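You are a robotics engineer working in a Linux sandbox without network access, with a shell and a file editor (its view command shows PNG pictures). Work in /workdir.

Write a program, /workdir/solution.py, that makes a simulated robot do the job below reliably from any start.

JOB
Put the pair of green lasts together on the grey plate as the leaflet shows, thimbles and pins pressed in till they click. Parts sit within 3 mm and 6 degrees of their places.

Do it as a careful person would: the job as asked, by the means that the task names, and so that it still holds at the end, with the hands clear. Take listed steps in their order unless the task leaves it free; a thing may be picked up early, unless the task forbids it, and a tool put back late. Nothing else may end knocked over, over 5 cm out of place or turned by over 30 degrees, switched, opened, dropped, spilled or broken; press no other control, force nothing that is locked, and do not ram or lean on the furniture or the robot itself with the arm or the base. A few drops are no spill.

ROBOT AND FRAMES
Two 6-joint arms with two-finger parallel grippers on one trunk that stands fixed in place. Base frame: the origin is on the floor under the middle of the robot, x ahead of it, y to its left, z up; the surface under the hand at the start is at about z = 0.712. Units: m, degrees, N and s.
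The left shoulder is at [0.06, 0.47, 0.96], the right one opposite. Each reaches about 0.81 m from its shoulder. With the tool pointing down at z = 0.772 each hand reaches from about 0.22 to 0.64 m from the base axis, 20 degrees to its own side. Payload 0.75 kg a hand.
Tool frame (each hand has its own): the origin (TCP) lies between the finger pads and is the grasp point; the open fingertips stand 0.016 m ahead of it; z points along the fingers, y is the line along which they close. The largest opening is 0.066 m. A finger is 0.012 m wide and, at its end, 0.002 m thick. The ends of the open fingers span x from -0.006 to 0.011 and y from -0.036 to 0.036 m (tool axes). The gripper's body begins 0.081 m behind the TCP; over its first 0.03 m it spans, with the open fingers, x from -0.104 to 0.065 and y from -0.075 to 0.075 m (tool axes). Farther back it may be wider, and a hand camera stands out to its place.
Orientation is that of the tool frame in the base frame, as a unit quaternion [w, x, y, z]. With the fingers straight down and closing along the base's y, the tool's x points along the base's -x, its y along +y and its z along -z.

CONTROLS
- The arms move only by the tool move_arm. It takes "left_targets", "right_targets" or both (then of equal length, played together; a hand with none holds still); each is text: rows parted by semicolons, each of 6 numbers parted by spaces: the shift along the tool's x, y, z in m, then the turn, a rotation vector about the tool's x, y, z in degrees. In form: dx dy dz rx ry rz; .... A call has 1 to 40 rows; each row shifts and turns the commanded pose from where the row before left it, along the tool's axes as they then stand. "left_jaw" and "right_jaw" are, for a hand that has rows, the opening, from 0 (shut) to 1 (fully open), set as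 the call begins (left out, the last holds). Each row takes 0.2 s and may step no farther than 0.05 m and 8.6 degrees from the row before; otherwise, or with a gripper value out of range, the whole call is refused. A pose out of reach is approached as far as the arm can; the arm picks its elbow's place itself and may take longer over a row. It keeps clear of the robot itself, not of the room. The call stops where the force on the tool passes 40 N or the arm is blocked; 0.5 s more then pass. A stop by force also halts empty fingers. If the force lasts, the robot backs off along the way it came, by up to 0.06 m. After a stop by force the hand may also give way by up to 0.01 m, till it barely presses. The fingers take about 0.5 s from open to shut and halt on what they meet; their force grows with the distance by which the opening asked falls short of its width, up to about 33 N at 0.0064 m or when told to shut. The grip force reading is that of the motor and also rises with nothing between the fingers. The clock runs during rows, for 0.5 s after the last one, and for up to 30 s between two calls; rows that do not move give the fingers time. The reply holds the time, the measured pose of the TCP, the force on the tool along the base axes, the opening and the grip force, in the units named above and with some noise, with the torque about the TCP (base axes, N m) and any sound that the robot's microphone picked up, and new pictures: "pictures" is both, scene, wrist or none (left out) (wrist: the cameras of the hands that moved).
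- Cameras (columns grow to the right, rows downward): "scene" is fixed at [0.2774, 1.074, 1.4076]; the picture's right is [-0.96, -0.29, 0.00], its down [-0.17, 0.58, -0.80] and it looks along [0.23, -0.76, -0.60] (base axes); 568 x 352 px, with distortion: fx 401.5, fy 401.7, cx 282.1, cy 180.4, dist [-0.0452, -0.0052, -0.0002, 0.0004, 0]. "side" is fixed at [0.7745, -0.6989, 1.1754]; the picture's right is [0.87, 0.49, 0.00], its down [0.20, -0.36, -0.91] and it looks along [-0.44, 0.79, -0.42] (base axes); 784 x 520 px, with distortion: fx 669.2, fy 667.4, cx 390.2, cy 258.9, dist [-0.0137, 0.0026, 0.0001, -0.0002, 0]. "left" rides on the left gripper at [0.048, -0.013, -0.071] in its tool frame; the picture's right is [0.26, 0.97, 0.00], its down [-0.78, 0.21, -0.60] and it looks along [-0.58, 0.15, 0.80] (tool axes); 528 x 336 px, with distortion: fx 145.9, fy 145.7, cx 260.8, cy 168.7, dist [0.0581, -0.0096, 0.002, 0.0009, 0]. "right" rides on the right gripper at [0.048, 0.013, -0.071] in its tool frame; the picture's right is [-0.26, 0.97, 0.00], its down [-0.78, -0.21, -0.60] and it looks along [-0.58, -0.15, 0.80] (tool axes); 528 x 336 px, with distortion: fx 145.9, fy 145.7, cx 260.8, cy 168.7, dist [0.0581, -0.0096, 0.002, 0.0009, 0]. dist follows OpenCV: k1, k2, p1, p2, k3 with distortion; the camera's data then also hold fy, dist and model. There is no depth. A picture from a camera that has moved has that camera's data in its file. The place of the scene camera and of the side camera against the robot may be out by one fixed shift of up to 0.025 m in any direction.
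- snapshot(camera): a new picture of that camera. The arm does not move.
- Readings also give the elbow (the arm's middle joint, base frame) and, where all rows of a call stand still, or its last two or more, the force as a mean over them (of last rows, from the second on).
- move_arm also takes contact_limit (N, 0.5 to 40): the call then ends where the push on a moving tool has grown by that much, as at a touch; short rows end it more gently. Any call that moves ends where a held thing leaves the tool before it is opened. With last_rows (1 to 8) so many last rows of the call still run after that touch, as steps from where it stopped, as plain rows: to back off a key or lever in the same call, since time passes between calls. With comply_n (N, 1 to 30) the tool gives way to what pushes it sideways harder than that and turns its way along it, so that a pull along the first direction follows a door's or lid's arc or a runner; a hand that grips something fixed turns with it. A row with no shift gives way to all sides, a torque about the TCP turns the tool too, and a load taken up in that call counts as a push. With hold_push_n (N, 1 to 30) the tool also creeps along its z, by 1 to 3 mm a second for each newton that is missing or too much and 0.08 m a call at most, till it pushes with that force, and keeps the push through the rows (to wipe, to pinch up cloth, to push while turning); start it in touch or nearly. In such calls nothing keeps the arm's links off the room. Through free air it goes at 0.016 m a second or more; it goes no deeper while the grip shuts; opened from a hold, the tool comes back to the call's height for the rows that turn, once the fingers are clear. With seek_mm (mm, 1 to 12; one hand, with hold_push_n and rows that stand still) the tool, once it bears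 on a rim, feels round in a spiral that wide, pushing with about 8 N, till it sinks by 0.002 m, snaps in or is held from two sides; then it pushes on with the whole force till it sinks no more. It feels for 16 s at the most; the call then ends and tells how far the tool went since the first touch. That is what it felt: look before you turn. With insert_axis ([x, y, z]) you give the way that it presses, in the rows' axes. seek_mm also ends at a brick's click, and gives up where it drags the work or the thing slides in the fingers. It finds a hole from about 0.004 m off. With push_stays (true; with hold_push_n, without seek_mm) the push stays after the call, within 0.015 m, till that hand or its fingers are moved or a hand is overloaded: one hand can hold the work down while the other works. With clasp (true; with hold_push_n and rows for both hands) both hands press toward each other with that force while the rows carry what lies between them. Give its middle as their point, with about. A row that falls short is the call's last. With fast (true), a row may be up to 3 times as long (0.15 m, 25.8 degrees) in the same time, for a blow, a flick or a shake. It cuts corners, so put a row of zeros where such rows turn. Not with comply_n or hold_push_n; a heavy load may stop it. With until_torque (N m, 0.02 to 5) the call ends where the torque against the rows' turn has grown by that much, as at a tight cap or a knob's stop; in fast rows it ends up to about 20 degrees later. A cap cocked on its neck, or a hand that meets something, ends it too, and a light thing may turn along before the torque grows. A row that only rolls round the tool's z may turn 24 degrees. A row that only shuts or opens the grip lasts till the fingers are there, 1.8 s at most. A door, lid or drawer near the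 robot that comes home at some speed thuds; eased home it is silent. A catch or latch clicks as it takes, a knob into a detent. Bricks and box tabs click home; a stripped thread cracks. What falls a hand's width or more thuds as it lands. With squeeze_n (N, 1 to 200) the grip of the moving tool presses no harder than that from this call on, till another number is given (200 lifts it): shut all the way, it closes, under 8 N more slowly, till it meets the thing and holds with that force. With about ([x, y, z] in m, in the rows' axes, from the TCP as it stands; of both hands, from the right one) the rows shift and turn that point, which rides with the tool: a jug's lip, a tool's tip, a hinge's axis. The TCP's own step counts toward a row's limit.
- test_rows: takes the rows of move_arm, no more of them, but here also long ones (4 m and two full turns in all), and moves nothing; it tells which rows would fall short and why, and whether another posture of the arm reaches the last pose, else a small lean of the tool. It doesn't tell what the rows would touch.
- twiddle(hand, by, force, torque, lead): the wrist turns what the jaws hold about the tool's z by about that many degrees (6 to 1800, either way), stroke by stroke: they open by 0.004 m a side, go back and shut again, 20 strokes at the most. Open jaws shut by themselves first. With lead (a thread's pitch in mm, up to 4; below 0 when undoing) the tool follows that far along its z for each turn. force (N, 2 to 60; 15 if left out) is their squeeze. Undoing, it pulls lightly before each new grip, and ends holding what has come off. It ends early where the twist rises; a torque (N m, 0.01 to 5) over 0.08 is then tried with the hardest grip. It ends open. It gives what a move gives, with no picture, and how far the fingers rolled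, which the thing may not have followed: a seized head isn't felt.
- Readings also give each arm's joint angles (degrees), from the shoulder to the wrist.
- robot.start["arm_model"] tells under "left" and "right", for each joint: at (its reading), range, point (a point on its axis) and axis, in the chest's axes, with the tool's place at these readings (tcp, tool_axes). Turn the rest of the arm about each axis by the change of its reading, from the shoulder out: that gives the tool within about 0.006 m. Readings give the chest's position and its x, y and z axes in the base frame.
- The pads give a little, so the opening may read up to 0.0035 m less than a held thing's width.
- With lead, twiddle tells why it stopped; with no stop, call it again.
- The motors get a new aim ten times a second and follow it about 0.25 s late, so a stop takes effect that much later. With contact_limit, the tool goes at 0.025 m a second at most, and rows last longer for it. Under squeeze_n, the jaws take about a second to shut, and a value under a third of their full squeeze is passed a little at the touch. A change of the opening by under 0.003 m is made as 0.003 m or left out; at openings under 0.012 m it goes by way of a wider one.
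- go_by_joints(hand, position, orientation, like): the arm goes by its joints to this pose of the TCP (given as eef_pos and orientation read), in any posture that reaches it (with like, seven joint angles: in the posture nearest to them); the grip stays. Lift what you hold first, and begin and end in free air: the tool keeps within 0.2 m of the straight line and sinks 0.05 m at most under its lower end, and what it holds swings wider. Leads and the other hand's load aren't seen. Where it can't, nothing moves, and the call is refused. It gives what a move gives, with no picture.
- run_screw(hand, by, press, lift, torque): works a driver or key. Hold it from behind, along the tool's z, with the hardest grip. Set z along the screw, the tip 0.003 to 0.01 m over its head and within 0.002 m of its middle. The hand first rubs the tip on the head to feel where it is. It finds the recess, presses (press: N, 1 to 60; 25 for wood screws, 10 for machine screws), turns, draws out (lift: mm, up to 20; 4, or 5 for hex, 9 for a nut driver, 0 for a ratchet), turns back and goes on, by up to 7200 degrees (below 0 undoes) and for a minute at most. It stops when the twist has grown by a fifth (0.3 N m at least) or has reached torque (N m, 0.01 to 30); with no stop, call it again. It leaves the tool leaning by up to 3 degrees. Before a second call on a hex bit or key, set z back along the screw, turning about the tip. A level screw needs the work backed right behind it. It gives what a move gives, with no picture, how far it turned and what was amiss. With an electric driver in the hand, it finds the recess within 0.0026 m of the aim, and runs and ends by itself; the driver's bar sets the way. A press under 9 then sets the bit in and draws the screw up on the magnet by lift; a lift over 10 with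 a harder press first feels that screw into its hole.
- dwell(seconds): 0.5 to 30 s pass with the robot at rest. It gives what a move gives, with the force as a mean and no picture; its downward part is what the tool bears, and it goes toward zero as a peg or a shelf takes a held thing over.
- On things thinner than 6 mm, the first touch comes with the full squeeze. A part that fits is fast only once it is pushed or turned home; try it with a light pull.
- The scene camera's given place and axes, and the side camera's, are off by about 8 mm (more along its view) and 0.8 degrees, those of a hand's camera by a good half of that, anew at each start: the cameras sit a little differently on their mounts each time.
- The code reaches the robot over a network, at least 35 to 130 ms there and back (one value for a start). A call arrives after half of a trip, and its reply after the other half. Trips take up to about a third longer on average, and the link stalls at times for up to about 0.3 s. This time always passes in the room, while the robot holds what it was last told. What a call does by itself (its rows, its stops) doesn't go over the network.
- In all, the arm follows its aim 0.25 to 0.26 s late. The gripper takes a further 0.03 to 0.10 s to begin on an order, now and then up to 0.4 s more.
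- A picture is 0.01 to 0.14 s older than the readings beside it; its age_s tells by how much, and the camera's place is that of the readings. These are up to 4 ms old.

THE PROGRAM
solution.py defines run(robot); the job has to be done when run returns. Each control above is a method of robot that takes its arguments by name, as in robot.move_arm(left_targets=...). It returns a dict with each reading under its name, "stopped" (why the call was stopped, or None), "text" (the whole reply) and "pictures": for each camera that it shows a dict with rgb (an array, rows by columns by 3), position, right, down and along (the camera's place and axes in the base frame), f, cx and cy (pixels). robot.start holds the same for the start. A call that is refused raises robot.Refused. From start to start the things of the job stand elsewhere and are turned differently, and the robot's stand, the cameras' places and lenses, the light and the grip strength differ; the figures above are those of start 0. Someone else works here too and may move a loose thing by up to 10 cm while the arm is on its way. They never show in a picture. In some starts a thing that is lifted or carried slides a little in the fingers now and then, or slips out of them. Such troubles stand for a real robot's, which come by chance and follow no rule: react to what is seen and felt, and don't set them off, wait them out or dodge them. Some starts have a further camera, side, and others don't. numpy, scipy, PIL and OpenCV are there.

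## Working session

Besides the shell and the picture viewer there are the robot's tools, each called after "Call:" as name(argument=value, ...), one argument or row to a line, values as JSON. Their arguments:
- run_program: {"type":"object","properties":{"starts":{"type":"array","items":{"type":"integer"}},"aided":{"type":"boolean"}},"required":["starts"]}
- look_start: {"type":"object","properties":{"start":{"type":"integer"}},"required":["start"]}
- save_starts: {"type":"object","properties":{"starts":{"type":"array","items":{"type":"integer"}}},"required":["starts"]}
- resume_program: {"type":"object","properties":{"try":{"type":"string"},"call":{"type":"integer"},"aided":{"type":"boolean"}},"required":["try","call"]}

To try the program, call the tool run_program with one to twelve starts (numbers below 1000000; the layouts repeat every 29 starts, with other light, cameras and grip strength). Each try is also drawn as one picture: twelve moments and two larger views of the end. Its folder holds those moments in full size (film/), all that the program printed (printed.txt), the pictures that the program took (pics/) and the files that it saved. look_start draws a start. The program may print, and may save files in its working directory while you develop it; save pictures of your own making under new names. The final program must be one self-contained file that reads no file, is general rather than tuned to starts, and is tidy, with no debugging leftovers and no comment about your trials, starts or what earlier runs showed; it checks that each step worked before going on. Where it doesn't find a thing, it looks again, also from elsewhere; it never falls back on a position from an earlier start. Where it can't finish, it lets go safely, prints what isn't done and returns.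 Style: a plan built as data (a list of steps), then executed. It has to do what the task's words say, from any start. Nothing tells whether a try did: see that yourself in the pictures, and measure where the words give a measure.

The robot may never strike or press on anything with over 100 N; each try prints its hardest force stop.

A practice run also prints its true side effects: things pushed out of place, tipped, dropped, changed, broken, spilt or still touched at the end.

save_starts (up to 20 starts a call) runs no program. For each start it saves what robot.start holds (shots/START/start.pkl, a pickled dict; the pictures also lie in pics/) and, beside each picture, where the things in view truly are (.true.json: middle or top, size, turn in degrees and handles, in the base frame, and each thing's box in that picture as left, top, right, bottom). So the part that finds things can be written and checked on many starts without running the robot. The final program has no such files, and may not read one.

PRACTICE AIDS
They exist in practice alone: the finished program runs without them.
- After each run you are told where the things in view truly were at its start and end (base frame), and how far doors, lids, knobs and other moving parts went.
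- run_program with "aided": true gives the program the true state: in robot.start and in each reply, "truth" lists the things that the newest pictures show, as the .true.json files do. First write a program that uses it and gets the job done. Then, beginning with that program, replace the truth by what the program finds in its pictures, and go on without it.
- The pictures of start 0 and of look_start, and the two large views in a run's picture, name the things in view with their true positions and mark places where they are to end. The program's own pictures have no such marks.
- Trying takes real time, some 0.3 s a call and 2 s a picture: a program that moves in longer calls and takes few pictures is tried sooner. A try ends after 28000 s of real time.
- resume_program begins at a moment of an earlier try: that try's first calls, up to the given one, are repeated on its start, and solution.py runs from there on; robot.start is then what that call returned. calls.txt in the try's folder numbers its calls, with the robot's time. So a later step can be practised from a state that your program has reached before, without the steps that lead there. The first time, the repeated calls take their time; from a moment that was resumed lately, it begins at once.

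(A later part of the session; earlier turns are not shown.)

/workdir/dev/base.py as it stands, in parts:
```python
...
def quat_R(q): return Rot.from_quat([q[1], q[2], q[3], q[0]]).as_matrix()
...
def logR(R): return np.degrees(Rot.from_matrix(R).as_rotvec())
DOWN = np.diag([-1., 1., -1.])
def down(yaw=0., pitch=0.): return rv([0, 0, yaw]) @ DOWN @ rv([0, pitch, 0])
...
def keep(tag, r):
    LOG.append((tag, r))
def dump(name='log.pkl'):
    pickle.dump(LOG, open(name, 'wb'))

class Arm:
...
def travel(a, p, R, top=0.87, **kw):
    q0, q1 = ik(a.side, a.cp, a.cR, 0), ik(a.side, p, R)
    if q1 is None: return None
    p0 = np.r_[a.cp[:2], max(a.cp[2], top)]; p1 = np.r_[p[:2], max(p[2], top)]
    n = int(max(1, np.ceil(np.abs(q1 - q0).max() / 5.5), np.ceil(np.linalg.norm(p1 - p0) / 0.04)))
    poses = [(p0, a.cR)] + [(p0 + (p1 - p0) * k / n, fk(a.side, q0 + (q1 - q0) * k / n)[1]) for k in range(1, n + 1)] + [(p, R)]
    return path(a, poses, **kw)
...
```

```bash
cd /workdir; cat > dev/e5.py <<'E'
def run(robot):
    keep('start', robot.start)
    L, R = Arm(robot, 'left'), Arm(robot, 'right')
    travel(R, np.array([.3, -.4, .9]), down())
    travel(L, np.array([.40, .13, .85]), down())
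    def series(name, f, n=12):
        out = []
        for i in range(n):
            r = f(i); keep(name, r); out.append(np.r_[(np.array(r['left_eef_pos']) - [.4, .13, .85]) * 1e3, logR(quat_R(r['left_orientation']) @ DOWN.T), r['time']])
        print(name); print(np.round(out, 1).T)
    m = lambda t, **k: robot.move_arm(left_targets=t, **k)
    series('zero', lambda i: m('0 0 0 0 0 0'))
    series('tiny', lambda i: m(f'0 {0.00002 * (-1) ** i:.6f} 0 0 0 0'))
    series('y.1', lambda i: m('0 0.0001 0 0 0 0'))
    series('y.5', lambda i: m('0 0.0005 0 0 0 0'))
    series('y.5 still', lambda i: m('0 0.0005 0 0 0 0' + ';0 0 0 0 0 0' * 3))
    series('y-.5 x4', lambda i: m(';'.join(['0 -0.000125 0 0 0 0'] * 4)))
    series('y-.5 limit', lambda i: m('0 -0.0005 0 0 0 0', contact_limit=20))
    series('z 2', lambda i: m('0 0 0.002 0 0 0'))
    series('z 2 limit', lambda i: m('0 0 0.002 0 0 0', contact_limit=20))
    series('joints', lambda i: robot.go_by_joints(hand='left', position=[.4, .13 + .0005 * i, .85], orientation=[0, 0, 1, 0]))
    series('joints same', lambda i: robot.go_by_joints(hand='left', position=[.4, .13, .85], orientation=[0, 0, 1, 0]))
    series('zero', lambda i: m('0 0 0 0 0 0'), 5)
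    series('down10', lambda i: (m('0 0 -0.02 0 0 0'), m('0 0 0.01 0 0 0;0 0 0.01 0 0 0'))[1])
    series('down10 limit', lambda i: (m('0 0 -0.02 0 0 0'), m('0 0 0.01 0 0 0;0 0 0.01 0 0 0', contact_limit=30))[1])
    dump()
E
cat dev/base.py dev/e5.py > solution.py
```

```text
(no output)
```

Call:
run_program(
  starts=[11],
)

```text
start 11: the program ran to its end; ended at 173 s after 187 calls; force stops 0; side effects: none; picture: runs/008_start11/film.png
truly, at the start (base frame, m): heel plate middle [0.452, 0.287, 0.718], turned -169.0 degrees; left last body middle [0.365, 0.175, 0.744], turned 2.0 degrees; left instep block middle [0.384, 0.25, 0.727], turned 2.0 degrees; heel plate middle [0.438, -0.22, 0.718], turned -11.0 degrees; right last body middle [0.3, -0.161, 0.743], turned 16.0 degrees; right instep block middle [0.329, -0.351, 0.727], turned 138.0 degrees; pair tie middle [0.278, 0.302, 0.734], turned -1.0 degrees; steel thimble middle [0.425, -0.125, 0.719], turned -114.0 degrees; brass pin middle [0.332, -0.275, 0.745], turned -90.0 degrees; steel thimble middle [0.244, -0.26, 0.719], turned 155.0 degrees; brass pin middle [0.376, -0.275, 0.745], turned -90.0 degrees; pin rack middle [0.354, -0.275, 0.723], turned -90.0 degrees; pairing plate middle [0.354, 0.02, 0.727], turned -90.0 degrees; right shoe last middle [0.585, 0.181, 0.749], turned 3.0 degrees; left shoe last middle [0.59, 0.089, 0.749], turned -3.0 degrees; tie rest middle [0.278, 0.302, 0.723], turned -1.0 degrees
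truly, at the end (base frame, m): heel plate middle [0.452, 0.287, 0.718], turned -169.0 degrees; left last body middle [0.365, 0.175, 0.744], turned 2.0 degrees; left instep block middle [0.384, 0.25, 0.727], turned 2.0 degrees; heel plate middle [0.438, -0.22, 0.718], turned -11.0 degrees; right last body middle [0.3, -0.161, 0.743], turned 16.0 degrees; right instep block middle [0.329, -0.351, 0.727], turned 138.0 degrees; pair tie middle [0.278, 0.302, 0.734], turned -1.0 degrees; steel thimble middle [0.425, -0.125, 0.719], turned -114.0 degrees; brass pin middle [0.332, -0.275, 0.745], turned -90.0 degrees; steel thimble middle [0.244, -0.26, 0.719], turned 155.0 degrees; brass pin middle [0.376, -0.275, 0.745], turned -90.0 degrees; pairing plate middle [0.354, 0.02, 0.727], turned -90.0 degrees; right shoe last middle [0.585, 0.181, 0.749], turned 3.0 degrees; left shoe last middle [0.59, 0.089, 0.749], turned -3.0 degrees; pin rack middle [0.354, -0.275, 0.723], turned -90.0 degrees; tie rest middle [0.278, 0.302, 0.723], turned -1.0 degrees
   0.    0.    0.    0.    0.    0.    0. ]
 [ 94.9  95.6  96.4  97.2  98.   98.7  99.5 100.3 101.  101.8 102.6 103.4]]
joints
[[ -6.7  -6.4  -6.1  -6.2  -6.1  -6.   -6.   -5.6  -5.2  -5.   -5.5  -5.5]
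 [  8.2   7.6   7.4   7.6   7.5   7.4   7.4   7.    7.4   7.3   7.8   7.7]
 [-27.  -26.1 -25.1 -24.2 -23.7 -23.7 -23.7 -22.2 -22.2 -22.  -21.7 -21.4]
 [  2.2   2.2   2.1   1.9   1.9   1.9   1.9   1.9   1.8   1.8   1.8   1.8]
 [  2.2   2.2   2.1   2.1   2.1   2.1   2.1   1.9   1.9   1.8   1.8   1.8]
 [  0.    0.    0.    0.    0.    0.    0.    0.    0.    0.    0.    0. ]
 [104.3 105.  105.8 106.6 107.4 108.1 108.9 109.7 110.5 111.2 112.  112.8]]
joints same
[[ -5.8  -5.8  -5.8  -5.8  -5.7  -5.7  -5.7  -5.7  -5.7  -5.7  -5.7  -5.7]
 [  7.    6.9   6.9   6.9   6.9   6.9   6.9   6.9   6.9   6.9   6.9   6.8]
 [-21.1 -21.  -21.  -21.  -21.  -21.  -21.  -21.  -21.  -20.9 -20.9 -20.9]
 [  1.8   1.8   1.8   1.8   1.8   1.8   1.8   1.8   1.8   1.8   1.8   1.8]
 [  1.8   1.8   1.8   1.8   1.8   1.8   1.8   1.8   1.8   1.8   1.8   1.8]
 [  0.    0.    0.    0.    0.    0.    0.    0.    0.    0.    0.    0. ]
 [113.6 114.4 115.1 115.9 116.7 117.5 118.2 119.  119.8 120.6 121.3 122.1]]
zero
[[ -5.7  -5.7  -5.7  -5.7  -5.7]
 [  6.8   6.8   6.8   6.8   6.8]
 [-20.9 -20.9 -20.9 -20.9 -20.9]
 [  1.8   1.8   1.8   1.8   1.8]
 [  1.8   1.8   1.8   1.8   1.8]
 [  0.    0.    0.    0.    0. ]
 [122.9 123.7 124.4 125.2 126. ]]
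down10
[[ -1.9  -1.3  -1.   -1.3  -1.1  -1.4  -1.2  -1.   -0.8  -1.1  -1.7  -1.6]
 [  1.8   1.1   0.8   1.4   0.9   1.3   0.8   0.7   0.8   0.8   1.5   1.3]
 [ -7.1  -6.5  -5.9  -6.2  -6.   -6.7  -6.3  -5.9  -5.4  -6.4  -6.9  -7.1]
 [  0.7   0.6   0.6   0.7   0.6   0.7   0.6   0.6   0.7   0.6   0.7   0.7]
 [  0.8   0.7   0.6   0.7   0.6   0.7   0.7   0.6   0.7   0.7   0.7   0.7]
 [  0.    0.    0.    0.    0.    0.    0.    0.    0.    0.    0.    0. ]
 [127.7 129.5 131.3 133.  134.8 136.5 138.3 140.  141.8 143.5 145.3 147. ]]
down10 limit
[[ -1.   -1.1  -1.6  -1.4  -1.   -1.6  -1.9  -1.   -1.   -1.1  -1.4  -1.7]
 [  1.    1.5   1.6   1.2   1.2   1.6   1.7   1.1   1.    0.9   1.4   1.7]
 [ -6.3  -6.6  -7.   -6.7  -6.7  -7.6  -7.1  -6.2  -6.1  -6.   -6.5  -7. ]
 [  0.6   0.7   0.7   0.7   0.6   0.7   0.7   0.7   0.6   0.6   0.7   0.7]
 [  0.6   0.7   0.7   0.7   0.6   0.7   0.8   0.7   0.6   0.7   0.7   0.8]
 [  0.   -0.1  -0.1  -0.1  -0.1  -0.1  -0.1  -0.1  -0.1  -0.1  -0.1  -0.1]
 [149.2 151.3 153.4 155.6 157.8 159.9 162.  164.2 166.3 168.5 170.7 172.8]]
```

```bash
cd /workdir; cat $(ls -d runs/*_start11 | tail -1)/printed.txt | tail -n +3
```

```text
zero
[[ 2.8  2.8  2.8  2.8  2.8  2.8  2.8  2.8  2.8  2.8  2.8  2.8]
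 [-1.  -1.  -1.  -1.  -1.  -1.  -1.  -1.  -1.  -1.  -1.  -1. ]
 [ 8.6  8.6  8.6  8.6  8.6  8.6  8.6  8.6  8.6  8.6  8.6  8.6]
 [-0.5 -0.5 -0.5 -0.5 -0.5 -0.5 -0.5 -0.5 -0.5 -0.5 -0.5 -0.5]
 [-0.5 -0.5 -0.5 -0.5 -0.5 -0.5 -0.5 -0.5 -0.5 -0.5 -0.5 -0.5]
 [-0.1 -0.1 -0.1 -0.1 -0.1 -0.1 -0.1 -0.1 -0.1 -0.1 -0.1 -0.1]
 [ 5.9  6.7  7.5  8.3  9.   9.8 10.6 11.4 12.1 12.9 13.7 14.5]]
tiny
[[ 2.8  2.8  2.8  2.8  2.8  2.8  2.8  2.8  2.8  2.8  2.8  2.8]
 [-1.  -1.  -1.  -1.  -1.  -1.  -1.  -1.  -1.  -1.  -1.  -1. ]
 [ 8.5  8.5  8.5  8.5  8.5  8.5  8.5  8.5  8.5  8.5  8.5  8.5]
 [-0.5 -0.5 -0.5 -0.5 -0.5 -0.5 -0.5 -0.5 -0.5 -0.5 -0.5 -0.5]
 [-0.5 -0.5 -0.5 -0.5 -0.5 -0.3 -0.3 -0.3 -0.3 -0.3 -0.3 -0.3]
 [-0.1 -0.1 -0.1 -0.1 -0.1 -0.1 -0.1 -0.1 -0.1 -0.1 -0.1 -0.1]
 [15.2 16.  16.8 17.6 18.3 19.1 19.9 20.6 21.4 22.2 23.  23.8]]
y.1
[[ 2.8  2.8  2.8  2.8  2.8  2.8  2.8  2.8  2.8  2.2  2.2  2.2]
 [-0.9 -0.9 -0.9 -0.9 -0.9 -0.9 -0.9 -0.9 -0.9 -0.5 -0.5 -0.5]
 [ 8.5  8.5  8.5  8.5  8.5  8.5  8.5  8.5  8.5  7.6  7.6  7.6]
 [-0.5 -0.5 -0.5 -0.5 -0.5 -0.5 -0.5 -0.5 -0.5 -0.5 -0.5 -0.5]
 [-0.3 -0.3 -0.3 -0.3 -0.3 -0.3 -0.3 -0.3 -0.3 -0.3 -0.3 -0.3]
 [-0.1 -0.1 -0.1 -0.1 -0.1 -0.1 -0.1 -0.1 -0.1 -0.1 -0.1 -0.1]
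 [24.5 25.3 26.1 26.9 27.6 28.4 29.2 29.9 30.7 31.5 32.3 33. ]]
y.5
[[ 2.2  1.9  1.8  1.3  1.3  1.6  1.6  1.8  1.7  1.2  1.3  1.2]
 [-0.5  0.   0.   0.5  0.5  1.6  1.6  2.5  2.9  3.9  4.2  5.1]
 [ 7.6  7.   7.   5.6  5.6  5.5  5.5  4.3  4.   2.9  2.6  2. ]
 [-0.5 -0.5 -0.2 -0.2 -0.2 -0.2 -0.2 -0.2 -0.2 -0.1 -0.1  0. ]
 [-0.3 -0.3 -0.3 -0.3 -0.3 -0.2 -0.2 -0.1 -0.1  0.   0.   0.1]
 [-0.1 -0.1 -0.1 -0.1 -0.1  0.   0.   0.  -0.1  0.   0.   0. ]
 [33.8 34.6 35.4 36.2 36.9 37.7 38.5 39.2 40.  40.8 41.6 42.4]]
y.5 still
[[ 1.2  1.2  0.2  0.2 -0.6 -0.2 -0.2 -0.4 -0.6 -0.6 -0.7 -0.7]
 [ 6.   6.   8.1  8.1  8.9  9.3  9.3 10.5 10.7 10.7 12.4 12.4]
 [ 1.1  1.1 -2.4 -2.4 -3.6 -3.6 -3.6 -4.2 -4.6 -4.6 -5.8 -5.8]
 [ 0.   0.   0.2  0.2  0.2  0.2  0.2  0.3  0.3  0.3  0.5  0.5]
 [ 0.1  0.1  0.2  0.2  0.3  0.3  0.3  0.3  0.3  0.3  0.6  0.6]
 [ 0.   0.   0.   0.   0.   0.   0.   0.   0.   0.   0.1  0.1]
 [43.7 45.1 46.5 47.9 49.3 50.6 52.  53.4 54.8 56.1 57.5 58.9]]
y-.5 x4
[[-0.7 -0.7 -0.7 -0.7 -0.7 -0.7 -0.7 -0.7 -0.7 -0.7 -1.1 -1.1]
 [12.4 12.4 12.4 12.4 12.4 12.4 12.4 12.4 12.4 12.4 11.7 11.7]
 [-5.8 -5.8 -5.8 -5.8 -5.8 -5.8 -5.8 -5.8 -5.8 -5.8 -5.9 -5.9]
 [ 0.5  0.5  0.5  0.5  0.5  0.5  0.5  0.5  0.5  0.5  0.5  0.5]
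 [ 0.6  0.6  0.6  0.6  0.6  0.6  0.6  0.6  0.6  0.6  0.6  0.6]
 [ 0.1  0.1  0.1  0.1  0.1  0.1  0.1  0.1  0.1  0.1  0.   0. ]
 [60.3 61.6 63.  64.4 65.8 67.1 68.5 69.9 71.3 72.6 74.  75.4]]
y-.5 limit
[[-1.  -1.4 -1.4 -1.4 -0.8 -1.5 -0.8 -1.5 -1.5 -1.3 -1.5 -0.9]
 [11.4 10.1 10.  10.   9.3  8.5  7.3  6.7  6.7  6.1  5.3  4.4]
 [-5.2 -4.8 -4.7 -4.7 -3.5 -3.5 -2.1 -2.3 -2.3 -1.5 -0.9 -0.5]
 [ 0.3  0.3  0.3  0.3  0.3  0.3  0.2  0.2  0.2  0.1  0.1  0. ]
 [ 0.5  0.5  0.5  0.5  0.3  0.3  0.3  0.3  0.3  0.2  0.2  0.1]
 [ 0.   0.   0.   0.   0.   0.   0.   0.   0.   0.   0.   0. ]
 [76.2 76.9 77.7 78.5 79.3 80.  80.8 81.6 82.3 83.1 83.9 84.7]]
z 2
[[ -0.9  -0.6  -0.4   0.2   1.    1.4   1.6   1.9   2.2   2.7   3.3   2.8]
 [  4.4   4.1   3.8   3.2   2.6   2.    1.8   1.3   1.2   0.7   0.2   0.3]
 [ -0.5  -0.5  -0.4  -1.5  -3.1  -4.4  -5.9  -8.   -9.8 -11.5 -12.9 -15. ]
 [  0.   -0.1  -0.2  -0.3  -0.5  -0.5  -0.6  -0.5  -0.6  -0.7  -0.8  -0.8]
 [  0.1   0.   -0.2  -0.3  -0.5  -0.5  -0.5  -0.5  -0.5  -0.6  -0.8  -0.8]
 [  0.    0.    0.    0.    0.    0.    0.    0.    0.    0.    0.    0. ]
 [ 85.5  86.2  87.   87.8  88.5  89.3  90.1  90.9  91.7  92.4  93.2  94. ]]
z 2 limit
[[  2.7   2.6   3.1   3.3   3.    3.3   3.2   3.2   3.1   3.2   3.4   3.3]
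 [  0.5   0.4   0.2   0.2   0.3   0.    0.1   0.    0.3   0.   -0.1   0. ]
 [-17.5 -18.9 -21.1 -23.2 -25.  -26.9 -28.9 -30.1 -33.6 -35.1 -37.4 -38.7]
 [ -0.8  -0.7  -0.7  -0.8  -0.8  -0.8  -0.8  -0.8  -0.7  -0.7  -0.7  -0.8]
 [ -0.7  -0.7  -0.7  -0.7  -0.7  -0.8  -0.8  -0.8  -0.7  -0.7  -0.7  -0.8]
 [  0.    0.    0.    0.    0.    0.    0.    0.    0.    0.    0.    0. ]
 [ 94.9  95.6  96.4  97.2  98.   98.7  99.5 100.3 101.  101.8 102.6 103.4]]
joints
[[ -6.7  -6.4  -6.1  -6.2  -6.1  -6.   -6.   -5.6  -5.2  -5.   -5.5  -5.5]
 [  8.2   7.6   7.4   7.6   7.5   7.4   7.4   7.    7.4   7.3   7.8   7.7]
 [-27.  -26.1 -25.1 -24.2 -23.7 -23.7 -23.7 -22.2 -22.2 -22.  -21.7 -21.4]
 [  2.2   2.2   2.1   1.9   1.9   1.9   1.9   1.9   1.8   1.8   1.8   1.8]
 [  2.2   2.2   2.1   2.1   2.1   2.1   2.1   1.9   1.9   1.8   1.8   1.8]
 [  0.    0.    0.    0.    0.    0.    0.    0.    0.    0.    0.    0. ]
 [104.3 105.  105.8 106.6 107.4 108.1 108.9 109.7 110.5 111.2 112.  112.8]]
joints same
[[ -5.8  -5.8  -5.8  -5.8  -5.7  -5.7  -5.7  -5.7  -5.7  -5.7  -5.7  -5.7]
 [  7.    6.9   6.9   6.9   6.9   6.9   6.9   6.9   6.9   6.9   6.9   6.8]
 [-21.1 -21.  -21.  -21.  -21.  -21.  -21.  -21.  -21.  -20.9 -20.9 -20.9]
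 [  1.8   1.8   1.8   1.8   1.8   1.8   1.8   1.8   1.8   1.8   1.8   1.8]
 [  1.8   1.8   1.8   1.8   1.8   1.8   1.8   1.8   1.8   1.8   1.8   1.8]
 [  0.    0.    0.    0.    0.    0.    0.    0.    0.    0.    0.    0. ]
 [113.6 114.4 115.1 115.9 116.7 117.5 118.2 119.  119.8 120.6 121.3 122.1]]
zero
[[ -5.7  -5.7  -5.7  -5.7  -5.7]
 [  6.8   6.8   6.8   6.8   6.8]
 [-20.9 -20.9 -20.9 -20.9 -20.9]
 [  1.8   1.8   1.8   1.8   1.8]
 [  1.8   1.8   1.8   1.8   1.8]
 [  0.    0.    0.    0.    0. ]
 [122.9 123.7 124.4 125.2 126. ]]
down10
[[ -1.9  -1.3  -1.   -1.3  -1.1  -1.4  -1.2  -1.   -0.8  -1.1  -1.7  -1.6]
 [  1.8   1.1   0.8   1.4   0.9   1.3   0.8   0.7   0.8   0.8   1.5   1.3]
 [ -7.1  -6.5  -5.9  -6.2  -6.   -6.7  -6.3  -5.9  -5.4  -6.4  -6.9  -7.1]
 [  0.7   0.6   0.6   0.7   0.6   0.7   0.6   0.6   0.7   0.6   0.7   0.7]
 [  0.8   0.7   0.6   0.7   0.6   0.7   0.7   0.6   0.7   0.7   0.7   0.7]
 [  0.    0.    0.    0.    0.    0.    0.    0.    0.    0.    0.    0. ]
 [127.7 129.5 131.3 133.  134.8 136.5 138.3 140.  141.8 143.5 145.3 147. ]]
down10 limit
[[ -1.   -1.1  -1.6  -1.4  -1.   -1.6  -1.9  -1.   -1.   -1.1  -1.4  -1.7]
 [  1.    1.5   1.6   1.2   1.2   1.6   1.7   1.1   1.    0.9   1.4   1.7]
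 [ -6.3  -6.6  -7.   -6.7  -6.7  -7.6  -7.1  -6.2  -6.1  -6.   -6.5  -7. ]
 [  0.6   0.7   0.7   0.7   0.6   0.7   0.7   0.7   0.6   0.6   0.7   0.7]
 [  0.6   0.7   0.7   0.7   0.6   0.7   0.8   0.7   0.6   0.7   0.7   0.8]
 [  0.   -0.1  -0.1  -0.1  -0.1  -0.1  -0.1  -0.1  -0.1  -0.1  -0.1  -0.1]
 [149.2 151.3 153.4 155.6 157.8 159.9 162.  164.2 166.3 168.5 170.7 172.8]]
```

```bash
cd /workdir; ls; ls dev dev/tmp runs; cat dev/base.py; cat dev/data.py
```

```text
dev
pics
runs
shots
solution.py
start0
tmp
dev:
base.py
data.py
e1.py
e2.py
e3.py
e4.py
e5.py
fit0.py
mont.py

runs:
003_start1
004_start0
005_start0
006_start11
007_start11
008_start11
import pickle, time
import numpy as np, cv2
from scipy.spatial.transform import Rotation as Rot
np.set_printoptions(precision=4, suppress=True, linewidth=160)

def quat_R(q): return Rot.from_quat([q[1], q[2], q[3], q[0]]).as_matrix()
def rv(v): return Rot.from_rotvec(np.radians(v)).as_matrix()
def logR(R): return np.degrees(Rot.from_matrix(R).as_rotvec())
DOWN = np.diag([-1., 1., -1.])
def down(yaw=0., pitch=0.): return rv([0, 0, yaw]) @ DOWN @ rv([0, pitch, 0])
LOG = []
def keep(tag, r):
    LOG.append((tag, r))
def dump(name='log.pkl'):
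    pickle.dump(LOG, open(name, 'wb'))

class Arm:
    def __init__(s, robot, side):
        s.robot, s.side = robot, side
        s.take(robot.start)
        s.cp, s.cR = s.p.copy(), s.R.copy()
    def take(s, r):
        s.r = r
        s.p = np.array(r[s.side + '_eef_pos']); s.R = quat_R(r[s.side + '_orientation'])
    def rows(s, p, R, step=0.03, turn=7., n=None):
        w = logR(s.cR.T @ R)
        if n is None: n = int(max(1, np.ceil(np.linalg.norm(p - s.cp) / step), np.ceil(np.linalg.norm(w) / turn)))
        out = []; Rk = s.cR
        for k in range(n):
            out.append(np.r_[Rk.T @ (p - s.cp) / n, w / n]); Rk = Rk @ rv(w / n)
        return out
    def go(s, p, R, jaw=None, still=1, tag='', step=0.03, turn=7., **kw):
        p = np.array(p, float)
        rows = s.rows(p, R, step, turn) + [np.zeros(6)] * still
        a = {s.side + '_targets': '; '.join(' '.join(f'{v:.5f}' for v in r) for r in rows)}
        if jaw is not None: a[s.side + '_jaw'] = jaw
        r = s.robot.move_arm(**a, **kw)
        s.cp, s.cR = p, R; s.take(r); r['cmd'] = (s.side, p, R); keep(tag, r)
        print(tag, s.side, 'cmd', p, 'err mm', (s.p - p) * 1e3, 'rot', logR(s.R @ R.T).round(1), 'F', r[s.side + '_ft_force'], 'op', r[s.side + '_opening'], r['stopped'])
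        return r
    def snap(s, tag='', cam=None):
        r = s.robot.snapshot(camera=cam or s.side); keep(tag, r); return r

def cam_K(p): return np.array([[p['f'], 0, p['cx']], [0, p['fy'], p['cy']], [0, 0, 1.]])
def cam_R(p):
    u, _, vt = np.linalg.svd(np.array([p['right'], p['down'], p['along']]).T); return u @ vt
def rays(p, uv):
    n = cv2.undistortPointsIter(np.array(uv, float).reshape(-1, 1, 2), cam_K(p), np.array(p['dist'], float), None, None, (3, 50, 1e-9)).reshape(-1, 2)
    return np.c_[n, np.ones(len(n))]
def on_plane(p, uv, z):
    d = rays(p, uv) @ cam_R(p).T; c = np.array(p['position'])
    return c + d * ((z - c[2]) / d[:, 2:])

LIM = np.array([[-175, 175], [-104, 70], [2, 178], [-175, 175], [-105, 126], [-175, 175.]])
def Rz(a): return rv([0, 0, a])
def Ry(a): return rv([0, a, 0])
def shoulder(side): return np.array([0.06, 0.47 if side == 'left' else -0.47, 0.96])
def fk(side, q):
    s = -1 if side == 'left' else 1
    R = Rz(s * q[0]) @ Ry(q[1]); p = shoulder(side) + R @ [0.0595, 0, 0.3]
    R = R @ Ry(q[2]); p = p + R @ [0, 0, 0.3]
    R = R @ Rz(s * q[3]) @ Ry(q[4]) @ Rz(s * q[5])
    return p + R @ [0, 0, 0.1998], R
def ik(side, p, R, margin=3):
    s = -1 if side == 'left' else 1
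    w = p - R[:, 2] * 0.1998 - shoulder(side)
    a = np.degrees(np.arctan2(w[1], w[0])); r = np.hypot(w[0], w[1]); d = np.linalg.norm(w)
    l1 = np.hypot(0.0595, 0.3); o = np.degrees(np.arctan2(0.0595, 0.3))
    c = (d * d - l1 * l1 - 0.09) / (2 * l1 * 0.3)
    if abs(c) > 0.995: return None
    e = np.arccos(c)
    sh = np.degrees(np.arctan2(r, w[2]) - np.arctan2(0.3 * np.sin(e), l1 + 0.3 * np.cos(e))) - o
    el = np.degrees(e) + o
    M = (Rz(a) @ Ry(sh + el)).T @ R
    q = np.array([s * a, sh, el, s * np.degrees(np.arctan2(M[1, 2], M[0, 2])), np.degrees(np.arccos(np.clip(M[2, 2], -1, 1))), s * np.degrees(np.arctan2(M[2, 1], -M[2, 0]))])
    if np.any(q < LIM[:, 0] + margin) or np.any(q > LIM[:, 1] - margin) or q[4] < 12: return None
    return q
def joints(r, side): return np.delete(np.array(r[side + '_joint angles']), 2)

def path(a, poses, jaw=None, still=1, tag='', **kw):
    rows = []
    for p, R in poses:
        rows += a.rows(p, R, 0.04, 8.); a.cp, a.cR = p, R
    rows += [np.zeros(6)] * still
    for i in range(0, len(rows), 40):
        arg = {a.side + '_targets': '; '.join(' '.join(f'{v:.5f}' for v in r) for r in rows[i:i + 40])}
        if jaw is not None: arg[a.side + '_jaw'] = jaw
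        if i + 40 >= len(rows): arg.update(kw)
        r = a.robot.move_arm(**arg)
        if r['stopped']: print('STOP', r['stopped'])
    a.take(r); r['cmd'] = (a.side, a.cp, a.cR); keep(tag, r)
    print(tag, a.side, 'cmd', a.cp, 'err mm', (a.p - a.cp) * 1e3, 'rot', logR(a.R @ a.cR.T).round(1), 'F', r[a.side + '_ft_force'], 'op', r[a.side + '_opening'], joints(r, a.side), r['stopped'])
    return r
def travel(a, p, R, top=0.87, **kw):
    q0, q1 = ik(a.side, a.cp, a.cR, 0), ik(a.side, p, R)
    if q1 is None: return None
    p0 = np.r_[a.cp[:2], max(a.cp[2], top)]; p1 = np.r_[p[:2], max(p[2], top)]
    n = int(max(1, np.ceil(np.abs(q1 - q0).max() / 5.5), np.ceil(np.linalg.norm(p1 - p0) / 0.04)))
    poses = [(p0, a.cR)] + [(p0 + (p1 - p0) * k / n, fk(a.side, q0 + (q1 - q0) * k / n)[1]) for k in range(1, n + 1)] + [(p, R)]
    return path(a, poses, **kw)
def view_pose(side, t, az, tilt, d):
    R = down(az, -tilt) @ Ry(13)
    z = down(az, -tilt)[:, 2]
    c = np.array(t) - d * z
    return c - R @ [0.048, -0.013 if side == 'left' else 0.013, -0.071], R
import sys; sys.path.insert(0,'/workdir/dev')
from base import *
def views(run):
    L=pickle.load(open(f'/workdir/runs/{run}/log.pkl','rb')); out=[]
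    for tag,r in L:
        for c,p in (r.get('pictures') or {}).items():
            if c in('left','right'):
                out.append(dict(tag=tag,side=c,p=p,r=r,q=joints(r,c),tp=np.array(r[c+'_eef_pos']),tR=quat_R(r[c+'_orientation']),run=run))
    return out
def sheet(ims,n,out,sc=1,labels=None):
    ims=[cv2.resize(i,None,fx=sc,fy=sc,interpolation=cv2.INTER_CUBIC if sc>1 else cv2.INTER_AREA) for i in ims]
    ims=[np.ascontiguousarray(i if i.ndim==3 else np.dstack([i]*3)) for i in ims]
    for k,i in enumerate(ims): cv2.putText(i,str(labels[k] if labels else k),(3,13),0,0.45,(255,0,0),1)
    h=max(i.shape[0] for i in ims); w=max(i.shape[1] for i in ims)
    ims=[cv2.copyMakeBorder(i,0,h-i.shape[0],0,w-i.shape[1],0) for i in ims]
    while len(ims)%n: ims.append(np.zeros_like(ims[0]))
    cv2.imwrite(out,np.vstack([np.hstack(ims[i:i+n]) for i in range(0,len(ims),n)])[...,::-1])
def ortho(p,x0,x1,y0,y1,z,res=0.0005,c=None,R=None):
    xs=np.arange(x1,x0,-res); ys=np.arange(y1,y0,-res)
    X,Y=np.meshgrid(xs,ys,indexing='ij')
    P=np.stack([X,Y,np.full_like(X,z)],-1).reshape(-1,3)
    uv=proj(p,((P-(p['position'] if c is None else c))@(cam_R(p) if R is None else R))).reshape(*X.shape,2).astype(np.float32)
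    return cv2.remap(p['rgb'],uv[...,0],uv[...,1],cv2.INTER_CUBIC)
def proj(p,P):
    z=np.maximum(P[:,2],1e-3); x=np.clip(P[:,0]/z,-2.2,2.2); y=np.clip(P[:,1]/z,-2.2,2.2); r=np.minimum(x*x+y*y,5)
    k1,k2,p1,p2,_=p['dist']; k=1+k1*r+k2*r*r
    return np.c_[p['f']*(x*k+2*p1*x*y+p2*(r+2*x*x))+p['cx'],p['fy']*(y*k+p1*(r+2*y*y)+2*p2*x*y)+p['cy']]
def qfine(r,side):
    q=joints(r,side); q0=q.copy(); p=np.array(r[side+'_eef_pos']); R=quat_R(r[side+'_orientation'])
    def f(q):
        a,b=fk(side,q); return np.r_[(a-p)/1e-4,logR(b@R.T)/.04,(q-q0)/.03]
    for i in range(2):
        f0=f(q); J=np.stack([(f(q+1e-3*e)-f0)/1e-3 for e in np.eye(6)],1); q=q-np.linalg.lstsq(J,f0,rcond=None)[0]
    return q
def plot(series,out,n=3,size=(300,420)):
    ims=[]
    for title,curves in series:
        im=np.full((*size,3),255,np.uint8); xs=np.concatenate([c[0] for c in curves]); ys=np.concatenate([c[1] for c in curves])
        x0,x1,y0,y1=xs.min(),xs.max()+1e-9,ys.min(),ys.max()+1e-9
        T=lambda x,y:(int(20+(x-x0)/(x1-x0)*(size[1]-40)),int(size[0]-20-(y-y0)/(y1-y0)*(size[0]-50)))
        cv2.line(im,T(x0,0),T(x1,0),(200,200,200));cv2.line(im,T(0,y0),T(0,y1),(200,200,200))
        for k,c in enumerate(curves):
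            col=[(0,0,200),(200,0,0),(0,150,0),(150,0,150),(0,150,150),(150,150,0)][k%6]; pts=[T(*a) for a in zip(c[0],c[1])]
            for a in pts: cv2.circle(im,a,2,col,-1)
            if len(c)<3: cv2.polylines(im,[np.array(pts)],False,col)
        cv2.putText(im,f'{title} x[{x0:.2f},{x1:.2f}] y[{y0:.2f},{y1:.2f}]',(25,13),0,.42,(0,0,0)); ims.append(im)
    sheet(ims,n,out)ls: cannot access 'dev/tmp': No such file or directory
```

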